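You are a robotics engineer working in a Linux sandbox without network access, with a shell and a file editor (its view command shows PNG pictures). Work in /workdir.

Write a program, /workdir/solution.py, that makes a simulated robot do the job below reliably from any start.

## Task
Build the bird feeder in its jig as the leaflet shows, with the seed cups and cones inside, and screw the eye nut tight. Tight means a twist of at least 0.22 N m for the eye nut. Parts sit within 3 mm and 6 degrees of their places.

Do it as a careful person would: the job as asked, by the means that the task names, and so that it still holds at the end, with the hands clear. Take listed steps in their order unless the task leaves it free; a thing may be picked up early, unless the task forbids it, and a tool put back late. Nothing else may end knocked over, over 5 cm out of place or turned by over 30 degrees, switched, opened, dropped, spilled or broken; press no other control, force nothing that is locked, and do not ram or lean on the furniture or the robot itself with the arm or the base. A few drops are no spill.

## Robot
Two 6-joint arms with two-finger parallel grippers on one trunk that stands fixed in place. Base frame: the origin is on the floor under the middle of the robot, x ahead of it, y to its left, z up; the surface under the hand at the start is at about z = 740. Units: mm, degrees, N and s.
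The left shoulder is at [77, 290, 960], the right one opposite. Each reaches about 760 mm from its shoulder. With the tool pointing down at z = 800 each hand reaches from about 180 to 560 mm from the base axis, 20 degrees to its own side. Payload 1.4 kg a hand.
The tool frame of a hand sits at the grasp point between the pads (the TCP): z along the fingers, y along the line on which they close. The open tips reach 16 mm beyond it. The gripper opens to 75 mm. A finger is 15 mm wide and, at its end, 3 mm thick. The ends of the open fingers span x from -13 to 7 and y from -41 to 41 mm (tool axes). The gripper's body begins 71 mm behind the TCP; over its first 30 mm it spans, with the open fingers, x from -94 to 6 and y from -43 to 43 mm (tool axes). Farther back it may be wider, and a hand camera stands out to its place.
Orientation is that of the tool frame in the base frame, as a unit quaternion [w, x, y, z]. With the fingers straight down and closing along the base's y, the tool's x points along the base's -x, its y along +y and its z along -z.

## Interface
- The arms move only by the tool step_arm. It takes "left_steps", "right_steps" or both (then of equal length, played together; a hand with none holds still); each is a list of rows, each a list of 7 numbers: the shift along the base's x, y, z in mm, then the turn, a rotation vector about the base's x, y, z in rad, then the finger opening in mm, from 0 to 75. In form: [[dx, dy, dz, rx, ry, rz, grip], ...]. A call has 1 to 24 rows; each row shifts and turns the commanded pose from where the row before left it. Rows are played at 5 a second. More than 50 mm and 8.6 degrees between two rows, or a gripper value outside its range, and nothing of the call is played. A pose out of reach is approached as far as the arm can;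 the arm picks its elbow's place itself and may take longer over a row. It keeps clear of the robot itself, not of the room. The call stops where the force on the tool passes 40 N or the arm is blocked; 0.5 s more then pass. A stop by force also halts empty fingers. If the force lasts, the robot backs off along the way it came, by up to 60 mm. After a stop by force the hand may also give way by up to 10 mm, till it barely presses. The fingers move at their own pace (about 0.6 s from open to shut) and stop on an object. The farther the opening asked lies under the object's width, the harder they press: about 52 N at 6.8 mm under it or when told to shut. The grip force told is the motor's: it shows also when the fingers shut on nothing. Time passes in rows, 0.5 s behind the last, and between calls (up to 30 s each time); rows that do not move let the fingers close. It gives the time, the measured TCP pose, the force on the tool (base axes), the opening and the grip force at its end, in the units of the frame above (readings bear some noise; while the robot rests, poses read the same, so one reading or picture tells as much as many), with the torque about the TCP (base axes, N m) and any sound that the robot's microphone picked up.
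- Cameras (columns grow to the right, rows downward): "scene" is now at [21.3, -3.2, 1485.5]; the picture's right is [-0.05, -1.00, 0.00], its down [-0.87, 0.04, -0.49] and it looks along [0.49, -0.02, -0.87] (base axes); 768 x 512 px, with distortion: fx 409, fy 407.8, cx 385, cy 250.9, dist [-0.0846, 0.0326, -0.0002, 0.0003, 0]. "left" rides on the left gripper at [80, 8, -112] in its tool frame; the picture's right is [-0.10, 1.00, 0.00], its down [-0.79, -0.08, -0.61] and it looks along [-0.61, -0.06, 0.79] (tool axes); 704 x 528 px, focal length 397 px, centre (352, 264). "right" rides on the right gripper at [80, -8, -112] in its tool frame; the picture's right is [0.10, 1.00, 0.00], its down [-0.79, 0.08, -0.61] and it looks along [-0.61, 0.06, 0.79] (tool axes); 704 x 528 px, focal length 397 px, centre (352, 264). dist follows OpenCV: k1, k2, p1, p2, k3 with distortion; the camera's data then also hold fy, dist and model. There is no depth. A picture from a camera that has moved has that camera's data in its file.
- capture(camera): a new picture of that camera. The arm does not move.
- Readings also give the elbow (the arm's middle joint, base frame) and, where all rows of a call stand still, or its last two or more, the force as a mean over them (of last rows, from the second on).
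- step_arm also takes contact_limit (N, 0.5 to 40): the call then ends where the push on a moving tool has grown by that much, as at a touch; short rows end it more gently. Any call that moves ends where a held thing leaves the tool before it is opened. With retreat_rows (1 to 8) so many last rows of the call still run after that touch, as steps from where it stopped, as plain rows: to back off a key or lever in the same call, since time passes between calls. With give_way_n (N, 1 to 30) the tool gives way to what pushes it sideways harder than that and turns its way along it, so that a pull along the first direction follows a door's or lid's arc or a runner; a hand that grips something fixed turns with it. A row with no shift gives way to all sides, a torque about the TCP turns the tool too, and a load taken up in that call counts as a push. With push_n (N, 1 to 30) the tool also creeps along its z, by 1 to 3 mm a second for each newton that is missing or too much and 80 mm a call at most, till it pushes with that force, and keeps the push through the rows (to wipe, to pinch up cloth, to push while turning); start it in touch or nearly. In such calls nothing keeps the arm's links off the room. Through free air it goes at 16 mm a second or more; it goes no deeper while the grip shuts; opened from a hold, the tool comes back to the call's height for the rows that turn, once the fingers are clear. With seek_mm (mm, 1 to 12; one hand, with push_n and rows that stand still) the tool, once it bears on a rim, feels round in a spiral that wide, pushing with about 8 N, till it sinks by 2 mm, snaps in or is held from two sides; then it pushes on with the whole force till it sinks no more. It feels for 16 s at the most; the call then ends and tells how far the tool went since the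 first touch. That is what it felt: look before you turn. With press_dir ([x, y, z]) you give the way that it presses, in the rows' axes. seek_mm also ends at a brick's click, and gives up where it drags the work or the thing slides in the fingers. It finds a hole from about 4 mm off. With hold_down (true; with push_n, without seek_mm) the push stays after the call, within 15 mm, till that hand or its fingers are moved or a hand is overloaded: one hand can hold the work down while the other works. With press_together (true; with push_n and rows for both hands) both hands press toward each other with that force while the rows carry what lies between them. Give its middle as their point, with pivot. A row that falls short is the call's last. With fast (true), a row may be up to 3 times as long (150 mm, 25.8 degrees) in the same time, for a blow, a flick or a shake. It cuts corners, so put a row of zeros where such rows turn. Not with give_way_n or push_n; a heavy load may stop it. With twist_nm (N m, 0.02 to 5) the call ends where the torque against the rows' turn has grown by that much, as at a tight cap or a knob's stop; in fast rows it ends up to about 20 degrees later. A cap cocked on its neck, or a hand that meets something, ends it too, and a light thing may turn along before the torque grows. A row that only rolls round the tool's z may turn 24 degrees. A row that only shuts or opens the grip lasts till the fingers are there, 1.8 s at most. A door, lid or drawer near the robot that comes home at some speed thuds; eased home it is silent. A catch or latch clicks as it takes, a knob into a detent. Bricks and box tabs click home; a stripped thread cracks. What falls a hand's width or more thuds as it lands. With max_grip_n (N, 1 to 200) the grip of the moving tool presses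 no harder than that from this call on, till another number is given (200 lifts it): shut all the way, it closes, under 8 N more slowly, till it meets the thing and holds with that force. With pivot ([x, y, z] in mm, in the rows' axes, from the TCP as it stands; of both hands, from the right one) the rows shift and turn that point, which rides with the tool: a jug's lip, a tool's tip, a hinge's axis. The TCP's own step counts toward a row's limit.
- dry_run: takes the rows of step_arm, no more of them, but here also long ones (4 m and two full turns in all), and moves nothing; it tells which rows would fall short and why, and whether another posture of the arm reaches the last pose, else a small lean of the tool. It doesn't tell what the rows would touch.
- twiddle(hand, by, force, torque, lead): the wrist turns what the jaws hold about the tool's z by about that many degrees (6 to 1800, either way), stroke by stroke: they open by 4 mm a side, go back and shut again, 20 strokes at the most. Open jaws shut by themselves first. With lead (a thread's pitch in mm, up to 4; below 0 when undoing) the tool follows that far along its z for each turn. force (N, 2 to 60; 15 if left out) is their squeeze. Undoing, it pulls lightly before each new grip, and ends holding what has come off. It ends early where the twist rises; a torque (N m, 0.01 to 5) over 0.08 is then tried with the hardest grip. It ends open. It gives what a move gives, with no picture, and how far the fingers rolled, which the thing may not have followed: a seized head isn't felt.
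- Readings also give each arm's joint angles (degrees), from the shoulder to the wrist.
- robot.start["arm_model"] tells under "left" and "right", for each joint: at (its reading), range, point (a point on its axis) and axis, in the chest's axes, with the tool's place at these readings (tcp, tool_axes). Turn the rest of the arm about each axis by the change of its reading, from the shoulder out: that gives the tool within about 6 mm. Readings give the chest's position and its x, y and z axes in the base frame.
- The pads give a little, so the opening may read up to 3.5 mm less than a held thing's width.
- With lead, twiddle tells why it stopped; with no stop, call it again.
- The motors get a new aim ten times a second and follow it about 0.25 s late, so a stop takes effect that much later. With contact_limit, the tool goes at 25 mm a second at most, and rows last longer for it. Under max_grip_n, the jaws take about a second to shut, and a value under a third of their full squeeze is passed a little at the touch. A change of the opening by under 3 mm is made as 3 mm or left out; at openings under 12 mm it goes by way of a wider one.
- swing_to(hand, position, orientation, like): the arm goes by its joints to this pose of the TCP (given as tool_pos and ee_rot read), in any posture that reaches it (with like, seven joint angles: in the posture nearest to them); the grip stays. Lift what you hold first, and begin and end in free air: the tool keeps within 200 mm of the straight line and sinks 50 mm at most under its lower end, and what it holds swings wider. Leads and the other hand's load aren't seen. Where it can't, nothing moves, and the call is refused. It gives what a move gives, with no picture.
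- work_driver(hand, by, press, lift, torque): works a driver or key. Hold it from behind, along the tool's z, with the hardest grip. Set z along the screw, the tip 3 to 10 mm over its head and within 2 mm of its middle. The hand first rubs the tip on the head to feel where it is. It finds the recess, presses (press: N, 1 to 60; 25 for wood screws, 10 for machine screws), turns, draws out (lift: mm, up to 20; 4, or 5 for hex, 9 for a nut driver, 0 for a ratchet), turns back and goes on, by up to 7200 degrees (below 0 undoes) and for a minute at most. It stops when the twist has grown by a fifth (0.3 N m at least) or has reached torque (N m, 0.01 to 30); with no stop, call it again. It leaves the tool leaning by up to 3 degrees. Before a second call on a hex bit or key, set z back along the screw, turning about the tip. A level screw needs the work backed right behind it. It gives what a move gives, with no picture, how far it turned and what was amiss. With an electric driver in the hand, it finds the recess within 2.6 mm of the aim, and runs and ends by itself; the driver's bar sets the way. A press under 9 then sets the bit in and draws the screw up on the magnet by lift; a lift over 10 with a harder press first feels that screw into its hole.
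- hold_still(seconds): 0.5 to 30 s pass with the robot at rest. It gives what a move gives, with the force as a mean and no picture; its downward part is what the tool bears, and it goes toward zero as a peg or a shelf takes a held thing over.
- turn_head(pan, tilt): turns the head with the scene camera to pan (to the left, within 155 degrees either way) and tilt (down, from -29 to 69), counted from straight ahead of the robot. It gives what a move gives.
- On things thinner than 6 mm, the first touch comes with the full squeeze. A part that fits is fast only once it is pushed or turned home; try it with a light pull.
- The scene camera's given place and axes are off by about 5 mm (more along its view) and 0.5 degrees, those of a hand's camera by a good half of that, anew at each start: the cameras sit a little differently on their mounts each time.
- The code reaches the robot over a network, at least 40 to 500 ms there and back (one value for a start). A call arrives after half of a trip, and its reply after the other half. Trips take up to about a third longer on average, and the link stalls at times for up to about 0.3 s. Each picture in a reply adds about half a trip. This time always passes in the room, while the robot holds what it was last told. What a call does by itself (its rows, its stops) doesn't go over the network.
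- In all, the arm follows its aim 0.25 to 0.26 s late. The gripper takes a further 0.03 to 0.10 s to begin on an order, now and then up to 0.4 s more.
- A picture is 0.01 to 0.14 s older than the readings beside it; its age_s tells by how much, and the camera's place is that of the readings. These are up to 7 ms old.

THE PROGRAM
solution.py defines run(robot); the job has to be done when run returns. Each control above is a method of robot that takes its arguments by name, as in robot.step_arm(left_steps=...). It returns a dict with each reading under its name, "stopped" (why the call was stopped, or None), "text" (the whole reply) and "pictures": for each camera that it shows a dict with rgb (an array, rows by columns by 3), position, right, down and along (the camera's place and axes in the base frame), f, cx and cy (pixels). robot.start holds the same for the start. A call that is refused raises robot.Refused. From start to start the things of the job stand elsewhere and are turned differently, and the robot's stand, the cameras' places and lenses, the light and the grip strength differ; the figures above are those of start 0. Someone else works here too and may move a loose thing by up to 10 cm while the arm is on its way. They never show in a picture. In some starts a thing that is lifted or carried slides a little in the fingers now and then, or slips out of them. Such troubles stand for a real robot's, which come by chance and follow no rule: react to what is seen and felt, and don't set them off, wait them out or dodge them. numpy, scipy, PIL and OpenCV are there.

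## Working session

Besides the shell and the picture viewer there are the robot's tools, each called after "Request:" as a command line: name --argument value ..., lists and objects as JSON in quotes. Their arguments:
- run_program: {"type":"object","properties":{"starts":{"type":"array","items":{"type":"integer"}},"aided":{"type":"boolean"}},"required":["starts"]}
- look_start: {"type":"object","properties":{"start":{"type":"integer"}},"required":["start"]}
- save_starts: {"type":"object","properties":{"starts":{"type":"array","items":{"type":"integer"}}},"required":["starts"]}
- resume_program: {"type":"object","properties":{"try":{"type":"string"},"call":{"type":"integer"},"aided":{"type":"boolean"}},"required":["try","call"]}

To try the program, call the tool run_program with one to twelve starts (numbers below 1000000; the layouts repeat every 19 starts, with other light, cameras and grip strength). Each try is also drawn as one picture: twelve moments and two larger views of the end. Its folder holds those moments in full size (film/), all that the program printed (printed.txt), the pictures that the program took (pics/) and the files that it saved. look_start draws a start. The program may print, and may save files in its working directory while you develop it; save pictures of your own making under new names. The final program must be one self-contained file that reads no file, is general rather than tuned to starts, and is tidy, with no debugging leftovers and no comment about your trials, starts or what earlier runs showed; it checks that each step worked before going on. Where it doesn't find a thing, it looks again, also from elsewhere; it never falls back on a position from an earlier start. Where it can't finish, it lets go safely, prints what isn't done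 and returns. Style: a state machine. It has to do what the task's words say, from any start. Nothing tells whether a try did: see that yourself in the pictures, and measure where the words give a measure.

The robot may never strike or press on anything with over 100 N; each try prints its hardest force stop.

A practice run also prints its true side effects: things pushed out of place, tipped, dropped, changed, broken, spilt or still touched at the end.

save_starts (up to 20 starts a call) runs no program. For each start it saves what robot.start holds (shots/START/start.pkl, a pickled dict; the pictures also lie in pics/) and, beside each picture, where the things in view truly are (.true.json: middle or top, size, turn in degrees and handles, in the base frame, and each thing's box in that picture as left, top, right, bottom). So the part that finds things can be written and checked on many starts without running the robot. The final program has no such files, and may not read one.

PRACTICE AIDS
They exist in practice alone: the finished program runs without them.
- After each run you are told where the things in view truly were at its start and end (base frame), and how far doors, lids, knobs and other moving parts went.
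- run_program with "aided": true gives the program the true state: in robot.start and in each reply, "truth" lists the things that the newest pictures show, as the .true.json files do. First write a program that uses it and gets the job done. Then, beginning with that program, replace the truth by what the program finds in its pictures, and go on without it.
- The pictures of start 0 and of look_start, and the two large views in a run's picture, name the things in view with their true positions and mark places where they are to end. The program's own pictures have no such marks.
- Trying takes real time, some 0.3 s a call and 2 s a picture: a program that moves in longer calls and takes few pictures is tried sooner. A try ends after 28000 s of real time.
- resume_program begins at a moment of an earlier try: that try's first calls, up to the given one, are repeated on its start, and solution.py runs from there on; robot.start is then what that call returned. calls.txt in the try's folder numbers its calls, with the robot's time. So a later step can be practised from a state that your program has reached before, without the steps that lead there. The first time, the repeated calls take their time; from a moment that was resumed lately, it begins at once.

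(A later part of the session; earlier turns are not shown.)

```bash
cd /workdir; ls runs/030_start190 runs/030_start190/film; ls runs/030_start190/pics | grep png | tail -60 | tr '\n' ' '; echo; ls runs/030_start196/pics | grep png | tail -130 | tr '\n' ' '; head -c 600 runs/030_start190/calls.txt; cat src/g_find.py
```

```text
runs/030_start190:
calls.txt
film
film.png
pics
printed.txt
solution.py

runs/030_start190/film:
00_0s.png
01_29s.png
02_79s.png
03_132s.png
04_192s.png
05_273s.png
06_356s.png
07_496s.png
08_669s.png
09_790s.png
10_854s.png
11_953s.png
320_right.png 321_left.png 327_right.png 328_left.png 334_right.png 335_left.png 339_right.png 342_right.png 346_right.png 352_scene.png 354_left.png 356_left.png 358_right.png 360_right.png 362_right.png 364_left.png 366_right.png 369_right.png 371_left.png 373_right.png 375_right.png 377_right.png 379_right.png 382_right.png 387_scene.png 389_left.png 391_left.png 393_right.png 395_right.png 397_right.png 403_scene.png 405_left.png 407_left.png 409_right.png 411_right.png 416_scene.png 418_left.png 420_left.png 422_right.png 424_right.png 429_scene.png 431_left.png 433_left.png 435_right.png 437_right.png 442_scene.png 444_left.png 446_left.png 448_right.png 450_right.png 455_scene.png 457_left.png 459_left.png 461_right.png 463_right.png 468_scene.png 470_left.png 472_left.png 474_right.png 476_right.png 
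212_right.png 214_left.png 215_right.png 218_left.png 219_right.png 226_left.png 227_right.png 230_left.png 234_left.png 236_left.png 242_scene.png 244_left.png 246_left.png 248_right.png 250_right.png 252_right.png 254_left.png 257_left.png 259_left.png 261_left.png 264_right.png 266_left.png 268_left.png 270_right.png 273_right.png 278_scene.png 280_left.png 282_left.png 284_right.png 286_right.png 288_right.png 290_left.png 293_right.png 295_left.png 297_left.png 299_left.png 302_right.png 304_left.png 306_left.png 309_left.png 314_scene.png 316_left.png 318_left.png 320_right.png 322_right.png 324_right.png 326_right.png 328_left.png 331_left.png 333_left.png 334_left.png 336_left.png 338_left.png 341_left.png 343_right.png 348_scene.png 350_left.png 352_left.png 354_right.png 356_right.png 358_right.png 360_left.png 363_left.png 366_left.png 368_left.png 370_left.png 372_right.png 374_right.png 376_left.png 379_left.png 384_scene.png 386_left.png 388_left.png 390_right.png 392_right.png 394_right.png 396_left.png 398_left.png 400_left.png 403_left.png 405_right.png 407_left.png 409_left.png 411_left.png 414_left.png 419_scene.png 421_left.png 423_left.png 425_right.png 427_right.png 429_right.png 431_right.png 433_left.png 435_left.png 437_left.png 440_right.png 442_left.png 444_left.png 445_left.png 447_left.png 452_scene.png 454_left.png 456_left.png 458_right.png 460_right.png 462_right.png 464_left.png 466_left.png 468_left.png 470_left.png 473_left.png 475_left.png 477_left.png 479_left.png 481_left.png 486_scene.png 488_left.png 490_left.png 492_right.png 494_right.png 496_right.png 498_left.png 500_left.png 502_left.png 504_left.png 506_right.png 509_right.png 511_left.png 513_left.png 515_left.png 1 3.6 s step_arm
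2 7.1 s step_arm
3 7.2 s capture
4 9.4 s step_arm
5 9.5 s capture
6 10.5 s step_arm
7 10.7 s capture
8 11.7 s step_arm
9 11.8 s capture
10 13.3 s step_arm
11 13.4 s capture
12 14.5 s step_arm
13 14.6 s capture
14 15.7 s step_arm
15 15.8 s capture
16 16.5 s capture
17 20.4 s step_arm
18 20.5 s capture
19 23.1 s step_arm
20 23.2 s capture
21 25.9 s step_arm
22 26.0 s capture
23 28.6 s step_arm
24 28.7 s capture
25 54.9 s step_arm
26 55.9 s step_arm
27 56.0 s capture
28 58.9 s step_arm
29 59.0 s capture
30 62.7 s step_arm
31 64.3 s step_arm
32 66.3 s step_arm
33 66.4 s capture
34

# ---------------------------------------------------------------- finding loose parts

@dataclass(eq=False)
class Part(Body):
    """A part of the kit.

    It is free after the travel against the way; it has a seat once it is in, and a holder while it is carried.
    """
    kind: Kind = None
    travel: float = 0.0
    way: tuple = (0, 0, -1)
    seat: Seat = None
    holder: Arm = None
    in_hand: np.ndarray = None
    gripped: np.ndarray = None
    width: float = 0.0

    def grip(self, arm, in_hand):
        self.holder, self.width, self.traced, self.in_hand, self.gripped = arm, arm.width, False, in_hand, in_hand

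    def turn_round(self, flip):
        self.pose = self.pose @ flip
        if self.holder:
            self.in_hand, self.gripped = self.in_hand @ flip, self.gripped @ flip

    def expect_in_hand(self, tool):
        """Sets where the part is to be expected in the tool; it can slide along the pads and pivot on them, and little else."""
        strayed = twist_between(np.eye(4), self.in_hand @ inverse(self.gripped))
        self.pose = tool @ nudged(np.eye(4), strayed * (1, 0.5, 1, 0.5, 1, 0.5)) @ self.gripped
        rows = lever(self.pose[:3, 3] - tool[:3, 3]) @ np.kron(np.eye(2), tool[:3, :3])
        self.cov = rows @ spread((1.4, 0.45, 1.4), (0.9, 2, 0.9)) @ rows.T


def likeness(features, tones):
    return np.max([np.exp(-0.5 * (((features - np.float32(mean)) / np.float32(size)) ** 2).sum(-1)) for mean, size in tones], axis=0)


def tone_features(view):
    logs = np.log(cv2.GaussianBlur(np.float32(view.rgb), (0, 0), 0.8) + 8)
    light = logs.mean(2)
    busy = cv2.GaussianBlur(abs(light - cv2.GaussianBlur(light, (0, 0), 2)), (0, 0), 2)
    return np.dstack([logs[..., 0] - logs[..., 1], logs[..., 1] - logs[..., 2], busy])


class Scan:
    """What a located picture shows besides the bodies that are known."""

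    def __init__(self, view, tint):
        self.view, self.bodies = view, []
        features = tone_features(view) - tint
        plain = 0.7 * likeness(features, BACKGROUND) + 0.16
        self.suits = {tones: np.int8(60 * np.log((likeness(features, tones) + 0.1) / plain)) for tones in TONES}
        angles = 2 * np.pi * np.arange(View.BINS) / View.BINS
        lines = np.einsum("khw,kc->hwc", view.edge_map(0.5), np.float32([np.cos(angles), np.sin(angles)]).T)
        self.lines = np.int8((lines / 3.6).round().clip(-127, 127))
        self.depth = np.full(view.size[::-1], 9999, np.int16)
        self.taken = np.zeros(view.size[::-1], bool)
        view.drop_blurred_maps()

    def copy(self, parts):
        """The same scan with these parts known too."""
        twin = copy.copy(self)
        twin.lines, twin.taken = self.lines.copy(), self.taken.copy()
        twin.explain([Body(part.shape, part.pose) for part in parts])
        return twin

    def explain(self, bodies):
        """Takes these bodies' edges and colours out of what is to be searched."""
        view, eye = self.view, self.view.pose[:3, 3]
        self.bodies = self.bodies + bodies
        columns, rows = np.meshgrid(*[np.arange(1.5, size, 4) for size in view.size])
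        rays, depth = view.rays(np.c_[columns.ravel(), rows.ravel()]), np.full(columns.size, 9999.0)
        for body in bodies:
            if body.shape is not MAT:
                near, axes = rays_near(eye, rays, apply(body.pose, body.shape.centre), body.shape.radius), body.pose[:3, :3]
                depth[near] = np.minimum(depth[near], body.shape.cast((eye - body.pose[:3, 3]) @ axes, rays[near] @ axes))
        depth = cv2.resize(np.int16(depth).reshape(columns.shape), view.size, interpolation=cv2.INTER_NEAREST)
        self.depth = np.minimum(self.depth, depth)
        self.taken |= cv2.dilate(np.uint8(depth < 9999), np.ones((5, 5))) > 0
        known = np.zeros(view.size[::-1], np.uint8)
        column, row = Trace(view, self.bodies, [body for body in bodies if body.traced], 1).pixels.round().astype(int).T
        known[row, column] = 1
        self.lines[cv2.dilate(known, np.ones((5, 5))) > 0] = 0

    def sharpness(self, points):
        """In how many pixels a square millimetre shows at each of the points."""
        pixels, depth = self.view.project(points), np.linalg.norm(points - self.view.pose[:3, 3], axis=1)
        column, row = pixels.astype(int).clip(0, self.view.size - 1).T
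        return self.view.inside(pixels, 15) * (depth < self.depth[row, column] + 4) * (self.view.focal[0] / depth) ** 2

    def read(self, points, blur, kind=None):
        """The blurred edge directions (doubled), or how well the colour suits a kind, at these points.

        The points are n x 3 x m, in the camera's frame. Also returns whether each can be seen, and its place in the picture.
        """
        view = self.view
        flat = points[:, :2] / np.maximum(points[:, 2:], 1)
        column, row = ((flat[:, k] * float(view.focal[k]) + float(view.middle[k]) + 0.5).clip(0, view.size[k] - 1).astype(np.int32)
                       for k in (0, 1))
        seen = ((column > 1) & (column < view.size[0] - 2) & (row > 1) & (row < view.size[1] - 2)
                & (np.sqrt((points ** 2).sum(1)) < self.depth[row, column] + 4))
        top, left = (max(each.min(initial=500) - 3 * blur, 0) for each in (row, column))
        window = np.s_[top:row.max(initial=top) + 3 * blur, left:column.max(initial=left) + 3 * blur]
        if kind:
            layer = np.minimum(self.suits[kind.tones][window] / np.float32(120), ~self.taken[window])
        else:
            layer = self.lines[window] * np.float32(blur ** 0.7 / 100)
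        return cv2.GaussianBlur(layer, (0, 0), blur)[row - top, column - left], seen, flat

    def score(self, kind, poses, blur):
        """How strongly the picture speaks for a part of this kind at each of the poses; blur is in mm."""
        if len(poses) > 1000:
            return np.concatenate([self.score(kind, some, blur) for some in np.array_split(poses, 2)])
        place, direction, first, second, smooth, inner = kind.template
        local = (inverse(self.view.pose) @ poses).astype(np.float32)
        axes, origin = local[:, :3, :3], local[:, :3, 3:]
        scale = self.view.focal[0] / max(self.view.pose[2, 3] - TABLE_HEIGHT, 150) / 1.15
        blur = max(round(blur * scale), 1)
        values, seen, _ = self.read(axes @ inner.T.astype(np.float32) + origin, blur, kind)
        scores = (values * seen).mean(1)
        rows = np.flatnonzero(seen.any(1))
        axes, origin = axes[rows], origin[rows]
        eye = -(origin.transpose(0, 2, 1) @ axes)[:, 0]
        facing = [(eye @ normal.T - (place * normal).sum(1)) / np.linalg.norm(eye, axis=1, keepdims=True) for normal in (first, second)]
        shown = np.where(smooth, abs(facing[0] + facing[1]) < 0.55, np.where(facing[0] * facing[1] < 0, 1, 0.4 * (facing[0] > 0)))
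        values, seen, flat = self.read(axes @ place.T + origin, blur)
        heading = axes @ direction.T
        dx, dy = (heading[:, k] - flat[:, k] * heading[:, 2] for k in (0, 1))
        length = np.sqrt(dx * dx + dy * dy) + 1e-6
        agreement = (values[..., 0] * (dx * dx - dy * dy) + values[..., 1] * 2 * dx * dy) / length * np.where(smooth, 1, -1)
        scores[rows] += 1.5 * (shown * seen * (agreement - 0.12 * length)).sum(1) / (shown * length).sum(1)
        return scores * min(scale, 1.0) ** 0.5


class Floor:
    """The heights of the table and of what is known to lie on it."""

    def __init__(self, kit, bodies):
        self.corner = kit[:2, 3] - (320, 800)
        cells = self.corner + 4 * np.stack(np.meshgrid(range(200), range(400), indexing="ij"), -1)
        on_mat = MAT.distance(apply(inverse(kit), np.c_[cells.reshape(-1, 2), np.full(80000, kit[2, 3] + MAT_TOP - 1)])) < 0
        self.heights = np.where(on_mat, MAT_TOP, TABLE_TOP).reshape(200, 400) + kit[2, 3]
        for body in bodies:
            points = apply(body.pose, body.shape.skin)
            np.maximum.at(self.heights, self.cells(points), points[:, 2])

    def cells(self, points):
        return tuple(((points[..., k] - self.corner[k]) / 4).round().astype(int).clip(0, size - 1) for k, size in enumerate((200, 400)))

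    def settle(self, kind, rest, places, headings):
        """The poses in which a part comes to rest on what lies under it."""
        poses = np.tile(np.eye(4), (len(places), 1, 1))
        poses[:, :3, :3] = Rotation.from_rotvec(np.outer(headings, Z)).as_matrix()
        poses[:, :2, 3] = places[:, :2]
        lying = rest @ shift(*-kind.shape.centre)
        skin = apply(lying, kind.shape.skin)
        under = skin[skin[:, 2] < skin[:, 2].min() + 3]
        under = under[np.linspace(0, len(under) - 1, 40).astype(int)]
        heights = self.heights[self.cells(under @ poses[:, :3, :3].transpose(0, 2, 1) + poses[:, None, :3, 3])] - under[:, 2]
        slopes = np.linspace(-0.2, 0.2, 17) if kind.long else np.zeros(1)
        lifts = (heights[:, None] - slopes[:, None] * under[:, 0]).max(2) + 4 * abs(slopes)
        poses[:, 2, 3] = lifts.min(1) - 4 * abs(slopes[lifts.argmin(1)])
        poses[:, :3, :3] = poses[:, :3, :3] @ Rotation.from_rotvec(np.outer(-slopes[lifts.argmin(1)], Y)).as_matrix()
        return poses @ lying

    def lay_flat(self, part):
        """Sets a part that seems to lie on level ground exactly on it; returns whether it does."""
        kind, middle = part.kind, apply(part.pose, part.shape.centre)
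        heights = self.heights[self.cells(apply(part.pose, part.shape.skin))]
        up = max((part.pose[:3, :3] @ (rest @ twin)[2, :3] for rest in kind.rests for twin in kind.twins), key=lambda up: up[2])
        pose = nudged(part.pose, lever(part.pose[:3, 3] - middle) @ np.r_[0, 0, 0, np.cross(up, Z)])
        above = apply(pose, part.shape.corners)[:, 2].min() - heights.min()
        flat = np.percentile(heights, 90) < heights.min() + 1 and abs(above) < 6 and up[2] > (0.99 if kind.long else 0.96)
        if flat:
            part.pose = moved(pose, -above * Z)
        return flat

    def free_places(self, kind, rests, kit):
        """Poses in which a part can be laid on the mat well away from all else, each with a cost."""
        level = self.heights - kit[2, 3] - MAT_TOP
        to_things, to_edge = (4 * cv2.distanceTransform(np.uint8(free), cv2.DIST_L2, 5) for free in (level < 1, level > -1))
        grid = apply(kit, np.array(list(itertools.product(range(-175, 140, 15), range(-390, 400, 15), [0]))))
        found = []
        for rank, rest in enumerate(rests):
            lying = rest @ shift(*-kind.shape.centre)
            skin = apply(lying, kind.shape.skin)
            rim = skin[ConvexHull(skin[:, :2]).vertices]
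            rim = np.vstack([rim[::len(rim) // 12 + 1] * share for share in np.linspace(0, 1, 7)])
            for heading in (0,) if kind.round and not rank else range(0, 360, 30):
                cells = self.cells(grid[:, None] + apply(turn(Z, heading), rim))
                spare = np.minimum(to_things[cells].min(1), 8 * to_edge[cells].min(1))
                costs = np.where(spare > 18, 8 * np.exp(-spare / 30) + 3 * (rank > 0), np.inf)
                while costs.min() < np.inf:
                    x, y, _ = grid[costs.argmin()]
                    found.append((costs.min(), shift(x, y, kit[2, 3] + MAT_TOP - skin[:, 2].min()) @ turn(Z, heading) @ lying))
                    costs[np.linalg.norm(grid[:, :2] - (x, y), axis=1) < (40 if kind.round and not rank else 150)] = np.inf
        return found


def resting_doubt(kind, pose):
    """The covariance of a part's pose when it was found lying there."""
    long = kind.long
    axis = np.outer(pose[:3, 0], pose[:3, 0]) * long
    cov = np.diag(np.r_[3, 3, 1.5 + 2 * long, np.radians([2, 2, 10 - 7 * long])] ** 2)
    cov[3:, 3:] += axis * np.radians(9) ** 2
    return cov


def guesses(scans, floor, kind, rest, places, effort):
    """The likeliest poses for a part that lies in this way with its middle near one of the places, each with its score.

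    The greater the effort, the more places are tried whose colour does not suit.
    """
    middles = np.c_[places[:, :2], floor.heights[floor.cells(places)] + np.ptp(apply(rest, kind.shape.skin)[:, 2]) / 2]
    appeal = np.zeros(len(places))
    for scan in scans:
        values, seen, _ = scan.read(apply(inverse(scan.view.pose), middles).T[None], 3, kind)
        appeal += (seen * values)[0]
    turns = 8 if kind.long else 1 if kind.round and rest[2, 2] == 1 else 4
    spots = middles[np.argsort(-appeal - 0.25 * RNG.gumbel(size=len(appeal)))[:4000 // turns if kind.long else 2000 * effort // turns]]
    spots = np.repeat(spots, turns, 0)
    headings = RNG.uniform(0, 2 * np.pi, len(spots))
    for blur in (5, 4, 3, 2, 1.5, 1.5):
        poses = floor.settle(kind, rest, spots, headings)
        scores = sum(scan.score(kind, poses, blur) for scan in scans)
        order, best = np.argsort(-scores), []
        while len(order) and len(best) < 18 + 2 * effort:
            near = np.linalg.norm(spots[order, :2] - spots[order[0], :2], axis=1) < 0.6 * kind.shape.radius + 8
            best += list(np.resize(order[near][:4], 4))
            order = order[~near]
        draws = RNG.standard_normal((25 * len(best), 4)) * (np.arange(25 * len(best))[:, None] % 25 > 0)
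        spots, headings = np.repeat(spots[best], 25, 0), np.repeat(headings[best], 25)
        spots[:, :2] += blur * (0.7 * draws[:, :2] + 0.03 * kind.shape.radius * draws[:, 3:] * np.c_[np.cos(headings), np.sin(headings)])
        headings += draws[:, 2] * blur / kind.shape.radius * RNG.choice((1, 1, 5), len(spots))
    return [(scores[k], poses[k]) for k in best[::4]]


def fitted(scans, kind, pose):
    """A guess brought onto the pictures' edges: how strongly they speak for it, and the part."""
    part = Part(kind.shape, pose, resting_doubt(kind, pose), False, kind)
    for widths in ((2.5, 1.8, 1.3), (1.3, 1, 1)):
        traces = [Trace(scan.view, [*scan.bodies, part], [part], 2) for scan in scans]
        cov = adjust(traces, [part], widths, priors={part: pose})[part]
    part.cov = cov + spread(1, 1.5)
    shares, counts = np.array([trace.support() for trace in traces]).T
    scores = [scan.score(kind, part.pose[None], 1.2)[0] for scan in scans]
    score = sum(scores) + 2 * (shares - 0.35) @ counts / max(counts.max(), 1)
    return min(score, score * np.interp(shares @ counts / max(counts.sum(), 1), (0.25, 0.52), (0.1, 1))), part


def speckle(view, pose):
    """How much the colour of a small patch at this pose varies in both directions, as that of seeds does but not a shadow's."""
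    grid = np.stack(np.meshgrid(*[np.arange(-8, 8.1, 0.5)] * 2, [0]), -1)[:, :, 0]
    logs = np.log(view.sample(np.float32(view.rgb), view.project(apply(pose, grid))) + 8)
    tone = cv2.GaussianBlur(logs[..., 2] - logs[..., 0], (0, 0), 1.4)
    bends = np.array([np.gradient(slope) for slope in np.gradient(tone)]).T[3:-3, 3:-3]
    return 1000 * np.median(abs(np.linalg.eigvalsh(bends)).min(-1))


def edge_fits(scans, kind, poses):
    """The poses near these in which a part's exact edges fit best, the best first."""
    options = []
    for pose in poses:
        body, middle = Body(kind.shape, pose, resting_doubt(kind, pose)), apply(pose, kind.shape.centre)
        traces, carry = [Trace(scan.view, [*scan.bodies, body], [body], 2) for scan in scans], lever(middle - pose[:3, 3])
        twist = search(traces, [body], middle, carry @ body.cov @ carry.T + spread((4, 4, 1), 0), 400)
        body.pose = nudged(pose, lever(pose[:3, 3] - middle) @ twist)
        adjust(traces, [body], (2, 1.4, 1, 1))
        shares, counts = np.array([trace.support() for trace in traces]).T
        options.append((shares @ counts / max(counts.sum(), 1), body.pose))
    return [pose for _, pose in sorted(options, key=lambda option: -option[0])]


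def odd_roll(part):
    """How unusually a long part lies, from 0 (flat on a face) to 1 (upside down)."""
    up = np.abs(part.pose[2, 1:3])
    return 1.0 if part.pose[2, 2] < -0.7 and part.kind is not SLAT else up.min()


def refound(scans, lost):
    """The score and the part that the pictures show best near where one was last known to be."""
    body = Body(lost.shape, lost.pose)
    traces = [Trace(scan.view, [*scan.bodies, body], [body], 2) for scan in scans]
    score, part = fitted(scans, lost.kind, nudged(lost.pose, search(traces, [body], lost.pose[:3, 3], spread(5, 5))))
    part.travel, part.way = lost.travel, lost.way
    return score, part


def best_guess(scans, floor, kind, places, effort, lost):
    """The score and the part of this kind that the pictures show best, near the places or near one that was lost."""
    found = sorted((guess for rest in kind.rests for guess in guesses(scans, floor, kind, rest, places, effort)),
                   key=lambda guess: -guess[0])
    poses = [pose for _, pose in found[:6 if kind.long else None]]
    fits = sorted((fitted(scans, kind, pose) for pose in poses), key=lambda fit: -fit[0])
    centres = np.array([apply(part.pose, kind.shape.centre) for _, part in fits])
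    if kind is NUT:
        apart = [centre for k, centre in enumerate(centres) if (np.linalg.norm(centres[:k] - centre, axis=1) > 12).all()]
        groups = [floor.settle(kind, rest, np.tile(centre, (15, 1)), np.radians(range(0, 360, 24)))
                  for centre in apart[:4] for rest in kind.rests]
    elif kind.long:
        heading = np.arctan2(*fits[0][1].pose[1::-1, 0])
        middle = shift(*kind.shape.centre)
        groups = [floor.settle(kind, rest, centres[[0, 0]], np.full(2, heading)) for rest in kind.rests]
        groups += [[fits[0][1].pose @ middle @ turn(X, side + roll) @ inverse(middle) for roll in (-20, -7, 7, 20)]
                   for side in range(0, 360, 90)]
    else:
        groups = [poses]
    fits += [fitted(scans, kind, pose) for group in groups for pose in edge_fits(scans, kind, group)[:3]]
    score, part = max(fits, key=lambda fit: fit[0] * (1 - 0.3 * kind.long * odd_roll(fit[1])))
    score, part = max([(score, part)] + [refound(scans, each) for each in lost if each.kind is kind], key=lambda fit: fit[0])
    for scan in scans:
        scan.view.drop_blurred_maps()
    return score, part
```

View /workdir/runs/030_start190/film.png

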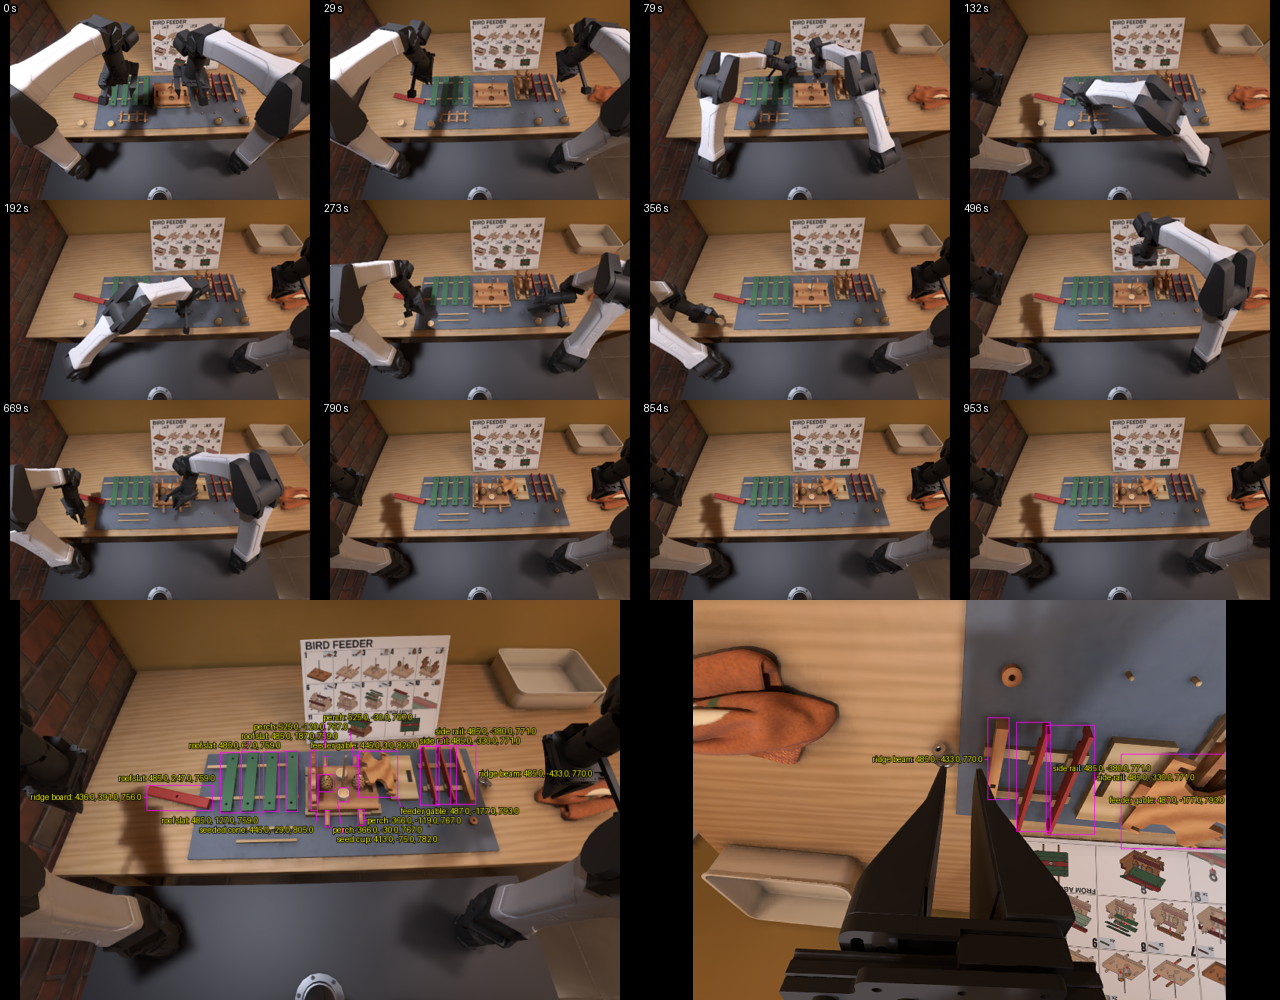

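```bash
cd /workdir && grep -n "def table_places" -A32 src/*.py && grep -n "def search" -A75 src/*.py
```

```text
src/j_build.py:52:    def table_places(self, step):
src/j_build.py-53-        places = apply(self.world.kit, np.array(list(itertools.product(range(-215, 160, step), range(-560, 560, step), [0]))))
src/j_build.py-54-        floor = self.world.floor()
src/j_build.py-55-        return np.c_[places[:, :2], floor.heights[floor.cells(places)] + 10]
src/j_build.py-56-
src/j_build.py-57-    def scan_from(self, arm):
src/j_build.py-58-        self.world.look([arm])
src/j_build.py-59-        self.scans.append(self.world.scan(self.world.views[arm], arm.hand))
src/j_build.py-60-
src/j_build.py-61-    def survey(self):
src/j_build.py-62-        """Looks over the whole table."""
src/j_build.py-63-        world, hands = self.world, self.hands
src/j_build.py-64-        hands.park_both()
src/j_build.py-65-        view = world.capture("scene")
src/j_build.py-66-        view.cov = spread(8, 1.5)
src/j_build.py-67-        world.locate(view, world.bodies())
src/j_build.py-68-        self.scans = [world.scan(view, "scene")]
src/j_build.py-69-        for arm, x in itertools.product(self.drive.arms, (-110, 100)):
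src/j_build.py-70-            if hands.try_go(arm, survey_pose(apply(world.kit, np.array([x, -SIDE[arm.hand] * 280, 0])))):
src/j_build.py-71-                self.scan_from(arm)
src/j_build.py-72-        world.confirm(self.scans)
src/j_build.py-73-        return self.search
src/j_build.py-74-
src/j_build.py-75-    def search(self):
src/j_build.py-76-        """Looks for the missing parts in the pictures; then also from nearby, where one may be or least has been seen."""
src/j_build.py-77-        world, places, visited = self.world, self.table_places(20), np.zeros((0, 3))
src/j_build.py-78-        for attempt in range(10):
src/j_build.py-79-            guess = world.take_stock(self.scans, self.table_places(5), 1 + 8 * (attempt % 2), max(2 - 0.15 * attempt, 1.5))
src/j_build.py-80-            if not world.missing:
src/j_build.py-81-                break
src/j_build.py-82-            neighbours = np.linalg.norm(places[:, None, :2] - places[:, :2], axis=2) < 70
src/j_build.py-83-            unseen = neighbours @ np.exp(-2 * sum(scan.sharpness(places) for scan in self.scans))
src/j_build.py-84-            targets = ([apply(guess.pose, guess.shape.centre)] if guess else []) + list(places[np.argsort(-unseen)])
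src/f_vision.py:172:def search(traces, movers, origin, cov, count=1500):
src/f_vision.py-173-    """The twist about the origin, drawn from cov, that lays the movers' edges best on those of the pictures."""
src/f_vision.py-174-    root = np.linalg.cholesky(cov + 1e-12 * np.eye(6))
src/f_vision.py-175-    sets = []
src/f_vision.py-176-    for trace in traces:
src/f_vision.py-177-        chosen = np.flatnonzero(trace.of(movers))
src/f_vision.py-178-        if len(chosen) > 5:
src/f_vision.py-179-            chosen = chosen[np.linspace(0, len(chosen) - 1, min(len(chosen), 260)).astype(int)]
src/f_vision.py-180-            sets.append((trace.view, trace.pixels[chosen].astype(np.float32),
src/f_vision.py-181-                         (trace.jacobian(origin)[chosen] @ root).reshape(-1, 6).astype(np.float32), trace.bins()[chosen]))
src/f_vision.py-182-    if not sets:
src/f_vision.py-183-        return np.zeros(6)
src/f_vision.py-184-    stacked = np.vstack([motion for _, _, motion, _ in sets])
src/f_vision.py-185-    values, vectors = np.linalg.eigh(2 * stacked.T @ stacked / len(stacked))
src/f_vision.py-186-    draws = np.vstack([np.zeros(6), 1.2 * RNG.standard_normal((count, 6))])
src/f_vision.py-187-    widest = np.sqrt(values[-1])
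src/f_vision.py-188-    for blur in [b for b in (8, 4) if widest > 1.5 * b] + [2, 2, 1, 1]:
src/f_vision.py-189-        score = -0.002 * (draws ** 2).sum(1)
src/f_vision.py-190-        for view, pixels, motion, bins in sets:
src/f_vision.py-191-            tried = pixels + (draws.astype(np.float32) @ motion.T).reshape(len(draws), -1, 2)
src/f_vision.py-192-            score += view.edge_at(tried, bins, blur).sum(1) * 2 / len(stacked)
src/f_vision.py-193-        best = draws[np.argsort(-score)[:count // 40]]
src/f_vision.py-194-        step = 1 / np.sqrt(values / (0.5 * blur) ** 2 + 4)
src/f_vision.py-195-        draws = np.vstack([best, np.repeat(best, 20, 0) + (RNG.standard_normal((20 * len(best), 6)) * step) @ vectors.T])
src/f_vision.py-196-    return root @ best[0]
src/f_vision.py-197-
src/f_vision.py-198-
src/f_vision.py-199-def adjust(traces, free, widths=(3, 2, 1.4, 1, 0.8, 0.8), ties=(), priors=None):
src/f_vision.py-200-    """Moves the free views and bodies till the edges agree; returns the covariance of each.
src/f_vision.py-201-
src/f_vision.py-202-    A tie (a, b, pose of b in a, covariance) holds two of them together.
src/f_vision.py-203-    """
src/f_vision.py-204-    slots = {item: slice(6 * k, 6 * k + 6) for k, item in enumerate(free)}
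src/f_vision.py-205-    priors = priors or {item: item.pose for item in free}
src/f_vision.py-206-    for trace in traces:
src/f_vision.py-207-        trace.update()
src/f_vision.py-208-    traces = [trace for trace in traces if len(trace.owner)]
src/f_vision.py-209-    for trace in traces:
src/f_vision.py-210-        trace.measure(int(2.5 * widths[0]) + 1)
src/f_vision.py-211-    for width in widths:
src/f_vision.py-212-        information, pull = 1e-9 * np.eye(6 * len(free)), np.zeros(6 * len(free))
src/f_vision.py-213-        for item, slot in slots.items():
src/f_vision.py-214-            if item.cov is not None:
src/f_vision.py-215-                weight = np.linalg.inv(item.cov)
src/f_vision.py-216-                information[slot, slot] += weight
src/f_vision.py-217-                pull[slot] += weight @ twist_between(item.pose, priors[item])
src/f_vision.py-218-        for a, b, relative, cov in ties:
src/f_vision.py-219-            rows = np.zeros((6, len(pull)))
src/f_vision.py-220-            rows[:, slots[b]] = np.eye(6)
src/f_vision.py-221-            if a in slots:
src/f_vision.py-222-                rows[:, slots[a]] = -lever(b.pose[:3, 3] - a.pose[:3, 3])
src/f_vision.py-223-            weighted = rows.T @ np.linalg.inv(cov)
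src/f_vision.py-224-            information += weighted @ rows
src/f_vision.py-225-            pull += weighted @ twist_between(b.pose, a.pose @ relative)
src/f_vision.py-226-        for trace in traces:
src/f_vision.py-227-            offset, weight = trace.match(width)
src/f_vision.py-228-            rows, across = np.zeros((len(offset), len(pull))), np.einsum("ni,nij->nj", trace.normal, trace.motion)
src/f_vision.py-229-            for item, slot in slots.items():
src/f_vision.py-230-                chosen, sign = (slice(None), -1) if item is trace.view else (trace.of([item]), 1)
src/f_vision.py-231-                rows[chosen, slot] = sign * np.c_[across[chosen], np.cross(trace.points[chosen] - item.pose[:3, 3], across[chosen])]
src/f_vision.py-232-            weighted = rows.T * (weight / width ** 2)
src/f_vision.py-233-            information += weighted @ rows
src/f_vision.py-234-            pull += weighted @ offset
src/f_vision.py-235-        cov = np.linalg.inv(information)
src/f_vision.py-236-        step = cov @ pull
src/f_vision.py-237-        for item, slot in slots.items():
src/f_vision.py-238-            item.pose = nudged(item.pose, step[slot])
src/f_vision.py-239-        for trace in traces:
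src/f_vision.py-240-            trace.update()
src/f_vision.py-241-    return {item: cov[slot, slot] for item, slot in slots.items()}
src/f_vision.py-242-
--
src/j_build.py:75:    def search(self):
src/j_build.py-76-        """Looks for the missing parts in the pictures; then also from nearby, where one may be or least has been seen."""
src/j_build.py-77-        world, places, visited = self.world, self.table_places(20), np.zeros((0, 3))
src/j_build.py-78-        for attempt in range(10):
src/j_build.py-79-            guess = world.take_stock(self.scans, self.table_places(5), 1 + 8 * (attempt % 2), max(2 - 0.15 * attempt, 1.5))
src/j_build.py-80-            if not world.missing:
src/j_build.py-81-                break
src/j_build.py-82-            neighbours = np.linalg.norm(places[:, None, :2] - places[:, :2], axis=2) < 70
src/j_build.py-83-            unseen = neighbours @ np.exp(-2 * sum(scan.sharpness(places) for scan in self.scans))
src/j_build.py-84-            targets = ([apply(guess.pose, guess.shape.centre)] if guess else []) + list(places[np.argsort(-unseen)])
src/j_build.py-85-            target = next(each for each in targets if np.linalg.norm(visited - each, axis=1).min(initial=np.inf) > 60)
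src/j_build.py-86-            visited = np.vstack([visited, target])
src/j_build.py-87-            for arm in self.drive.arms[::1 if target[1] > 0 else -1]:
src/j_build.py-88-                if self.hands.watch(arm, target + SPHERE[:40] * (30, 30, 4), Z, distances=(230, 300, 380)):
src/j_build.py-89-                    self.scan_from(arm)
src/j_build.py-90-                    break
src/j_build.py-91-        self.scans = []
src/j_build.py-92-        return self.choose
src/j_build.py-93-
src/j_build.py-94-    # ---- planning
src/j_build.py-95-
src/j_build.py-96-    def grasps(self, kind):
src/j_build.py-97-        """The grasps of a kind; after troubles their costs are blurred, so that another one gets its turn."""
src/j_build.py-98-        poses, widths, costs = kind.grasps
src/j_build.py-99-        return [poses, widths, costs + 1.5 * self.troubles * RNG.random(len(costs))]
src/j_build.py-100-
src/j_build.py-101-    def source(self, part, room):
src/j_build.py-102-        """Where a part is taken; after troubles the fingers may graze what it lies on."""
src/j_build.py-103-        corners = apply(part.pose, part.shape.corners)
src/j_build.py-104-        pose = moved(part.pose, np.clip(room.ground(corners) - corners[:, 2].min(), 0, 3) * Z)
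src/j_build.py-105-        spot = Spot(room.lifting(part.shape, pose), part.kind, self.grasps(part.kind), [pose], part.way, max(part.travel, 6))
src/j_build.py-106-        spot.need -= 0.5 * min(self.troubles, 3)
src/j_build.py-107-        return spot
src/j_build.py-108-
src/j_build.py-109-    def target(self, room, grasps):
src/j_build.py-110-        seat, kit = self.seat, self.world.kit
src/j_build.py-111-        nose = shift(*seat.nose)
src/j_build.py-112-        poses = [kit @ seat.pose @ nose @ turn(X, -roll) @ turn(Z, spin) @ inverse(nose) for roll in seat.rolls for spin in seat.spins]
src/j_build.py-113-        costs = np.repeat(0.25 * np.abs(seat.rolls), len(seat.spins))
src/j_build.py-114-        return Spot(room, seat.kind, grasps, poses, kit[:3, :3] @ seat.way, seat.travel, (4, 2), seat.stops, costs)
src/j_build.py-115-
src/j_build.py-116-    def free_places(self, part, rests=None):
src/j_build.py-117-        """Where the part can be laid without being in the way of the perches or of the part that it has blocked."""
src/j_build.py-118-        kit = self.world.kit
src/j_build.py-119-        kept = [Body(PERCH.shape, kit @ moved(seat.pose, -40 * seat.way)) for seat in self.open_seats() if seat.kind is PERCH]
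src/j_build.py-120-        places = self.world.floor([part], kept).free_places(part.kind, rests or part.kind.rests, kit)
src/j_build.py-121-        return [(cost + self.rounds * RNG.random(), pose) for cost, pose in places
src/j_build.py-122-                if not self.blocked or self.nearness(self.blocked, Body(part.shape, pose)) > 20]
src/j_build.py-123-
src/j_build.py-124-    def nearness(self, leg, body):
src/j_build.py-125-        return min(hold.nearness(self.seat.kind.shape, body) for hold in (leg.first, leg.last))
src/j_build.py-126-
src/j_build.py-127-    def candidates(self):
src/j_build.py-128-        """The loose parts that suit the seat, the nearest to the jig first.
src/j_build.py-129-
src/j_build.py-130-        That one is the only choice if it lies on the jig, or is a slat, which the growing roof would shut in.
src/j_build.py-131-        """
src/j_build.py-132-        offsets = {part: abs((inverse(self.world.kit) @ part.pose)[:2, 3]).max()
src/j_build.py-133-                   for part in self.world.loose() if part.kind is self.seat.kind}
src/j_build.py-134-        parts = sorted(offsets, key=offsets.get)
src/j_build.py-135-        return parts[:1] if parts and (offsets[parts[0]] < 110 or parts[0].kind is SLAT and self.troubles < 3) else parts
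src/j_build.py-136-
src/j_build.py-137-    def detour(self, part, source, room, target):
src/j_build.py-138-        """A first leg for a part that no hand can bring straight to its seat: to the other hand, or to the mat."""
src/j_build.py-139-        arms = self.drive.arms
src/j_build.py-140-        finders = (lambda: best_relay(arms, source, room, self.free_places(part), target),
src/j_build.py-141-                   lambda: best_handover(arms, source, room, target))
src/j_build.py-142-        return next(filter(None, (finder() for finder in finders[::-1 if part.kind.long else 1])), None)
src/j_build.py-143-
src/j_build.py-144-    def choose(self):
src/j_build.py-145-        """Picks the next seat of the leaflet, and the part and hold that suit it best."""
src/j_build.py-146-        world, arms, seats = self.world, self.drive.arms, self.open_seats()
src/j_build.py-147-        if not seats:
src/j_build.py-148-            return self.reach_nut
src/j_build.py-149-        if seats[0] is not self.seat:
src/j_build.py-150-            self.seat, self.troubles, self.rounds = seats[0], 0, 0
```

```bash
cd /workdir && tail -30 runs/030_start196/printed.txt; echo ------; tail -30 runs/030_start190/printed.txt; wc -l src/*; ls dev
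```

```text
Put in: perch.
Put in: perch.
Put in: perch.
Put in: perch.
Put in: seed cup.
Trouble: the seed cup is not seen where it should lie.
Trouble: no seed cup is in sight.
Trouble: no seed cup is in sight.
Trouble: no seed cup is in sight.
Trouble: no seed cup is in sight.
Trouble: no seed cup is in sight.
Trouble: no seed cup is in sight.
Trouble: no seed cup is in sight.
Trouble: no seed cup is in sight.
Not done: put in the seed cup; put in the cone; put in the cone; put in the gable; put in the gable; put in the side rail; put in the side rail; put in the ridge beam; put in the roof slat; put in the roof slat; put in the roof slat; put in the roof slat; put in the ridge board; put in the spacer; put in the eye nut; tighten the eye nut.
------
Put in: perch.
Put in: perch.
Put in: perch.
Put in: perch.
Put in: seed cup.
Put in: seed cup.
Put in: cone.
Put in: cone.
Put in: gable.
Trouble: stopped in row 6 (right hand): the held thing left the tool; the commanded pose is now the measured one.
Trouble: no gable is in sight.
Trouble: no way was found to take the gable.
Trouble: no way was found to take the gable.
Trouble: no way was found to take the gable.
Trouble: no way was found to take the gable.
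Trouble: no way was found to take the gable.
Trouble: no way was found to take the gable.
Trouble: no way was found to take the gable.
Not done: put in the gable; put in the side rail; put in the side rail; put in the ridge beam; put in the roof slat; put in the roof slat; put in the roof slat; put in the roof slat; put in the ridge board; put in the spacer; put in the eye nut; tighten the eye nut.
   104 src/a_head.py
   169 src/b_shapes.py
   120 src/c_arm.py
   199 src/d_kit.py
   227 src/e_drive.py
   242 src/f_vision.py
   315 src/g_find.py
   314 src/g_world.py
   412 src/h_plan.py
   560 src/i_hands.py
   351 src/j_build.py
  3013 total
all.py
ba.py
base0.py
base1.py
cam.py
cat.py
e70.py
e71.py
ed.py
fake.py
final.py
finger.pkl
fitpar.py
found_a.pkl
found_b.pkl
hook.py
jl.py
kin.py
ks.py
mk.sh
model.py
mos.py
p1.py
p2.py
p3.py
p4.py
p5.py
p6.py
p7.py
par5.pkl
plot.py
poses5.pkl
rb.py
sm.sh
st.py
sv.py
t1.py
t10.py
t11.py
t12.py
t13.py
t14.py
t15.py
t16.py
t17.py
t18.py
t19.py
t2.py
t20.py
t21.py
t22.py
t23.py
t24.py
t25.py
t26.py
t27.py
t28.py
t29.py
t3.py
t30.py
t31.py
t32.py
t33.py
t34.py
t35.py
t36.py
t37.py
t38.py
t39.py
t4.py
t40.py
t41.py
t42.py
t43.py
t44.py
t45.py
t46.py
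t47.py
t48.py
t49.py
t5.py
t50.py
t51.py
t52.py
t53.py
t54.py
t55.py
t56.py
t57.py
t58.py
t59.py
t6.py
t60.py
t61.py
t62.py
t63.py
t64.py
t65.py
t66.py
t7.py
t70.py
t71.py
t72.py
t73.py
t74.py
t75.py
t76.py
t8.py
t80.py
t81.py
t9.py
viz.py
x1.py
x10.py
x11.py
x12.py
x13.py
x14.py
x2.py
x3.py
x4.py
x5.py
x6.py
x7.py
x8.py
x9.py
xb.py
zoom.py
```

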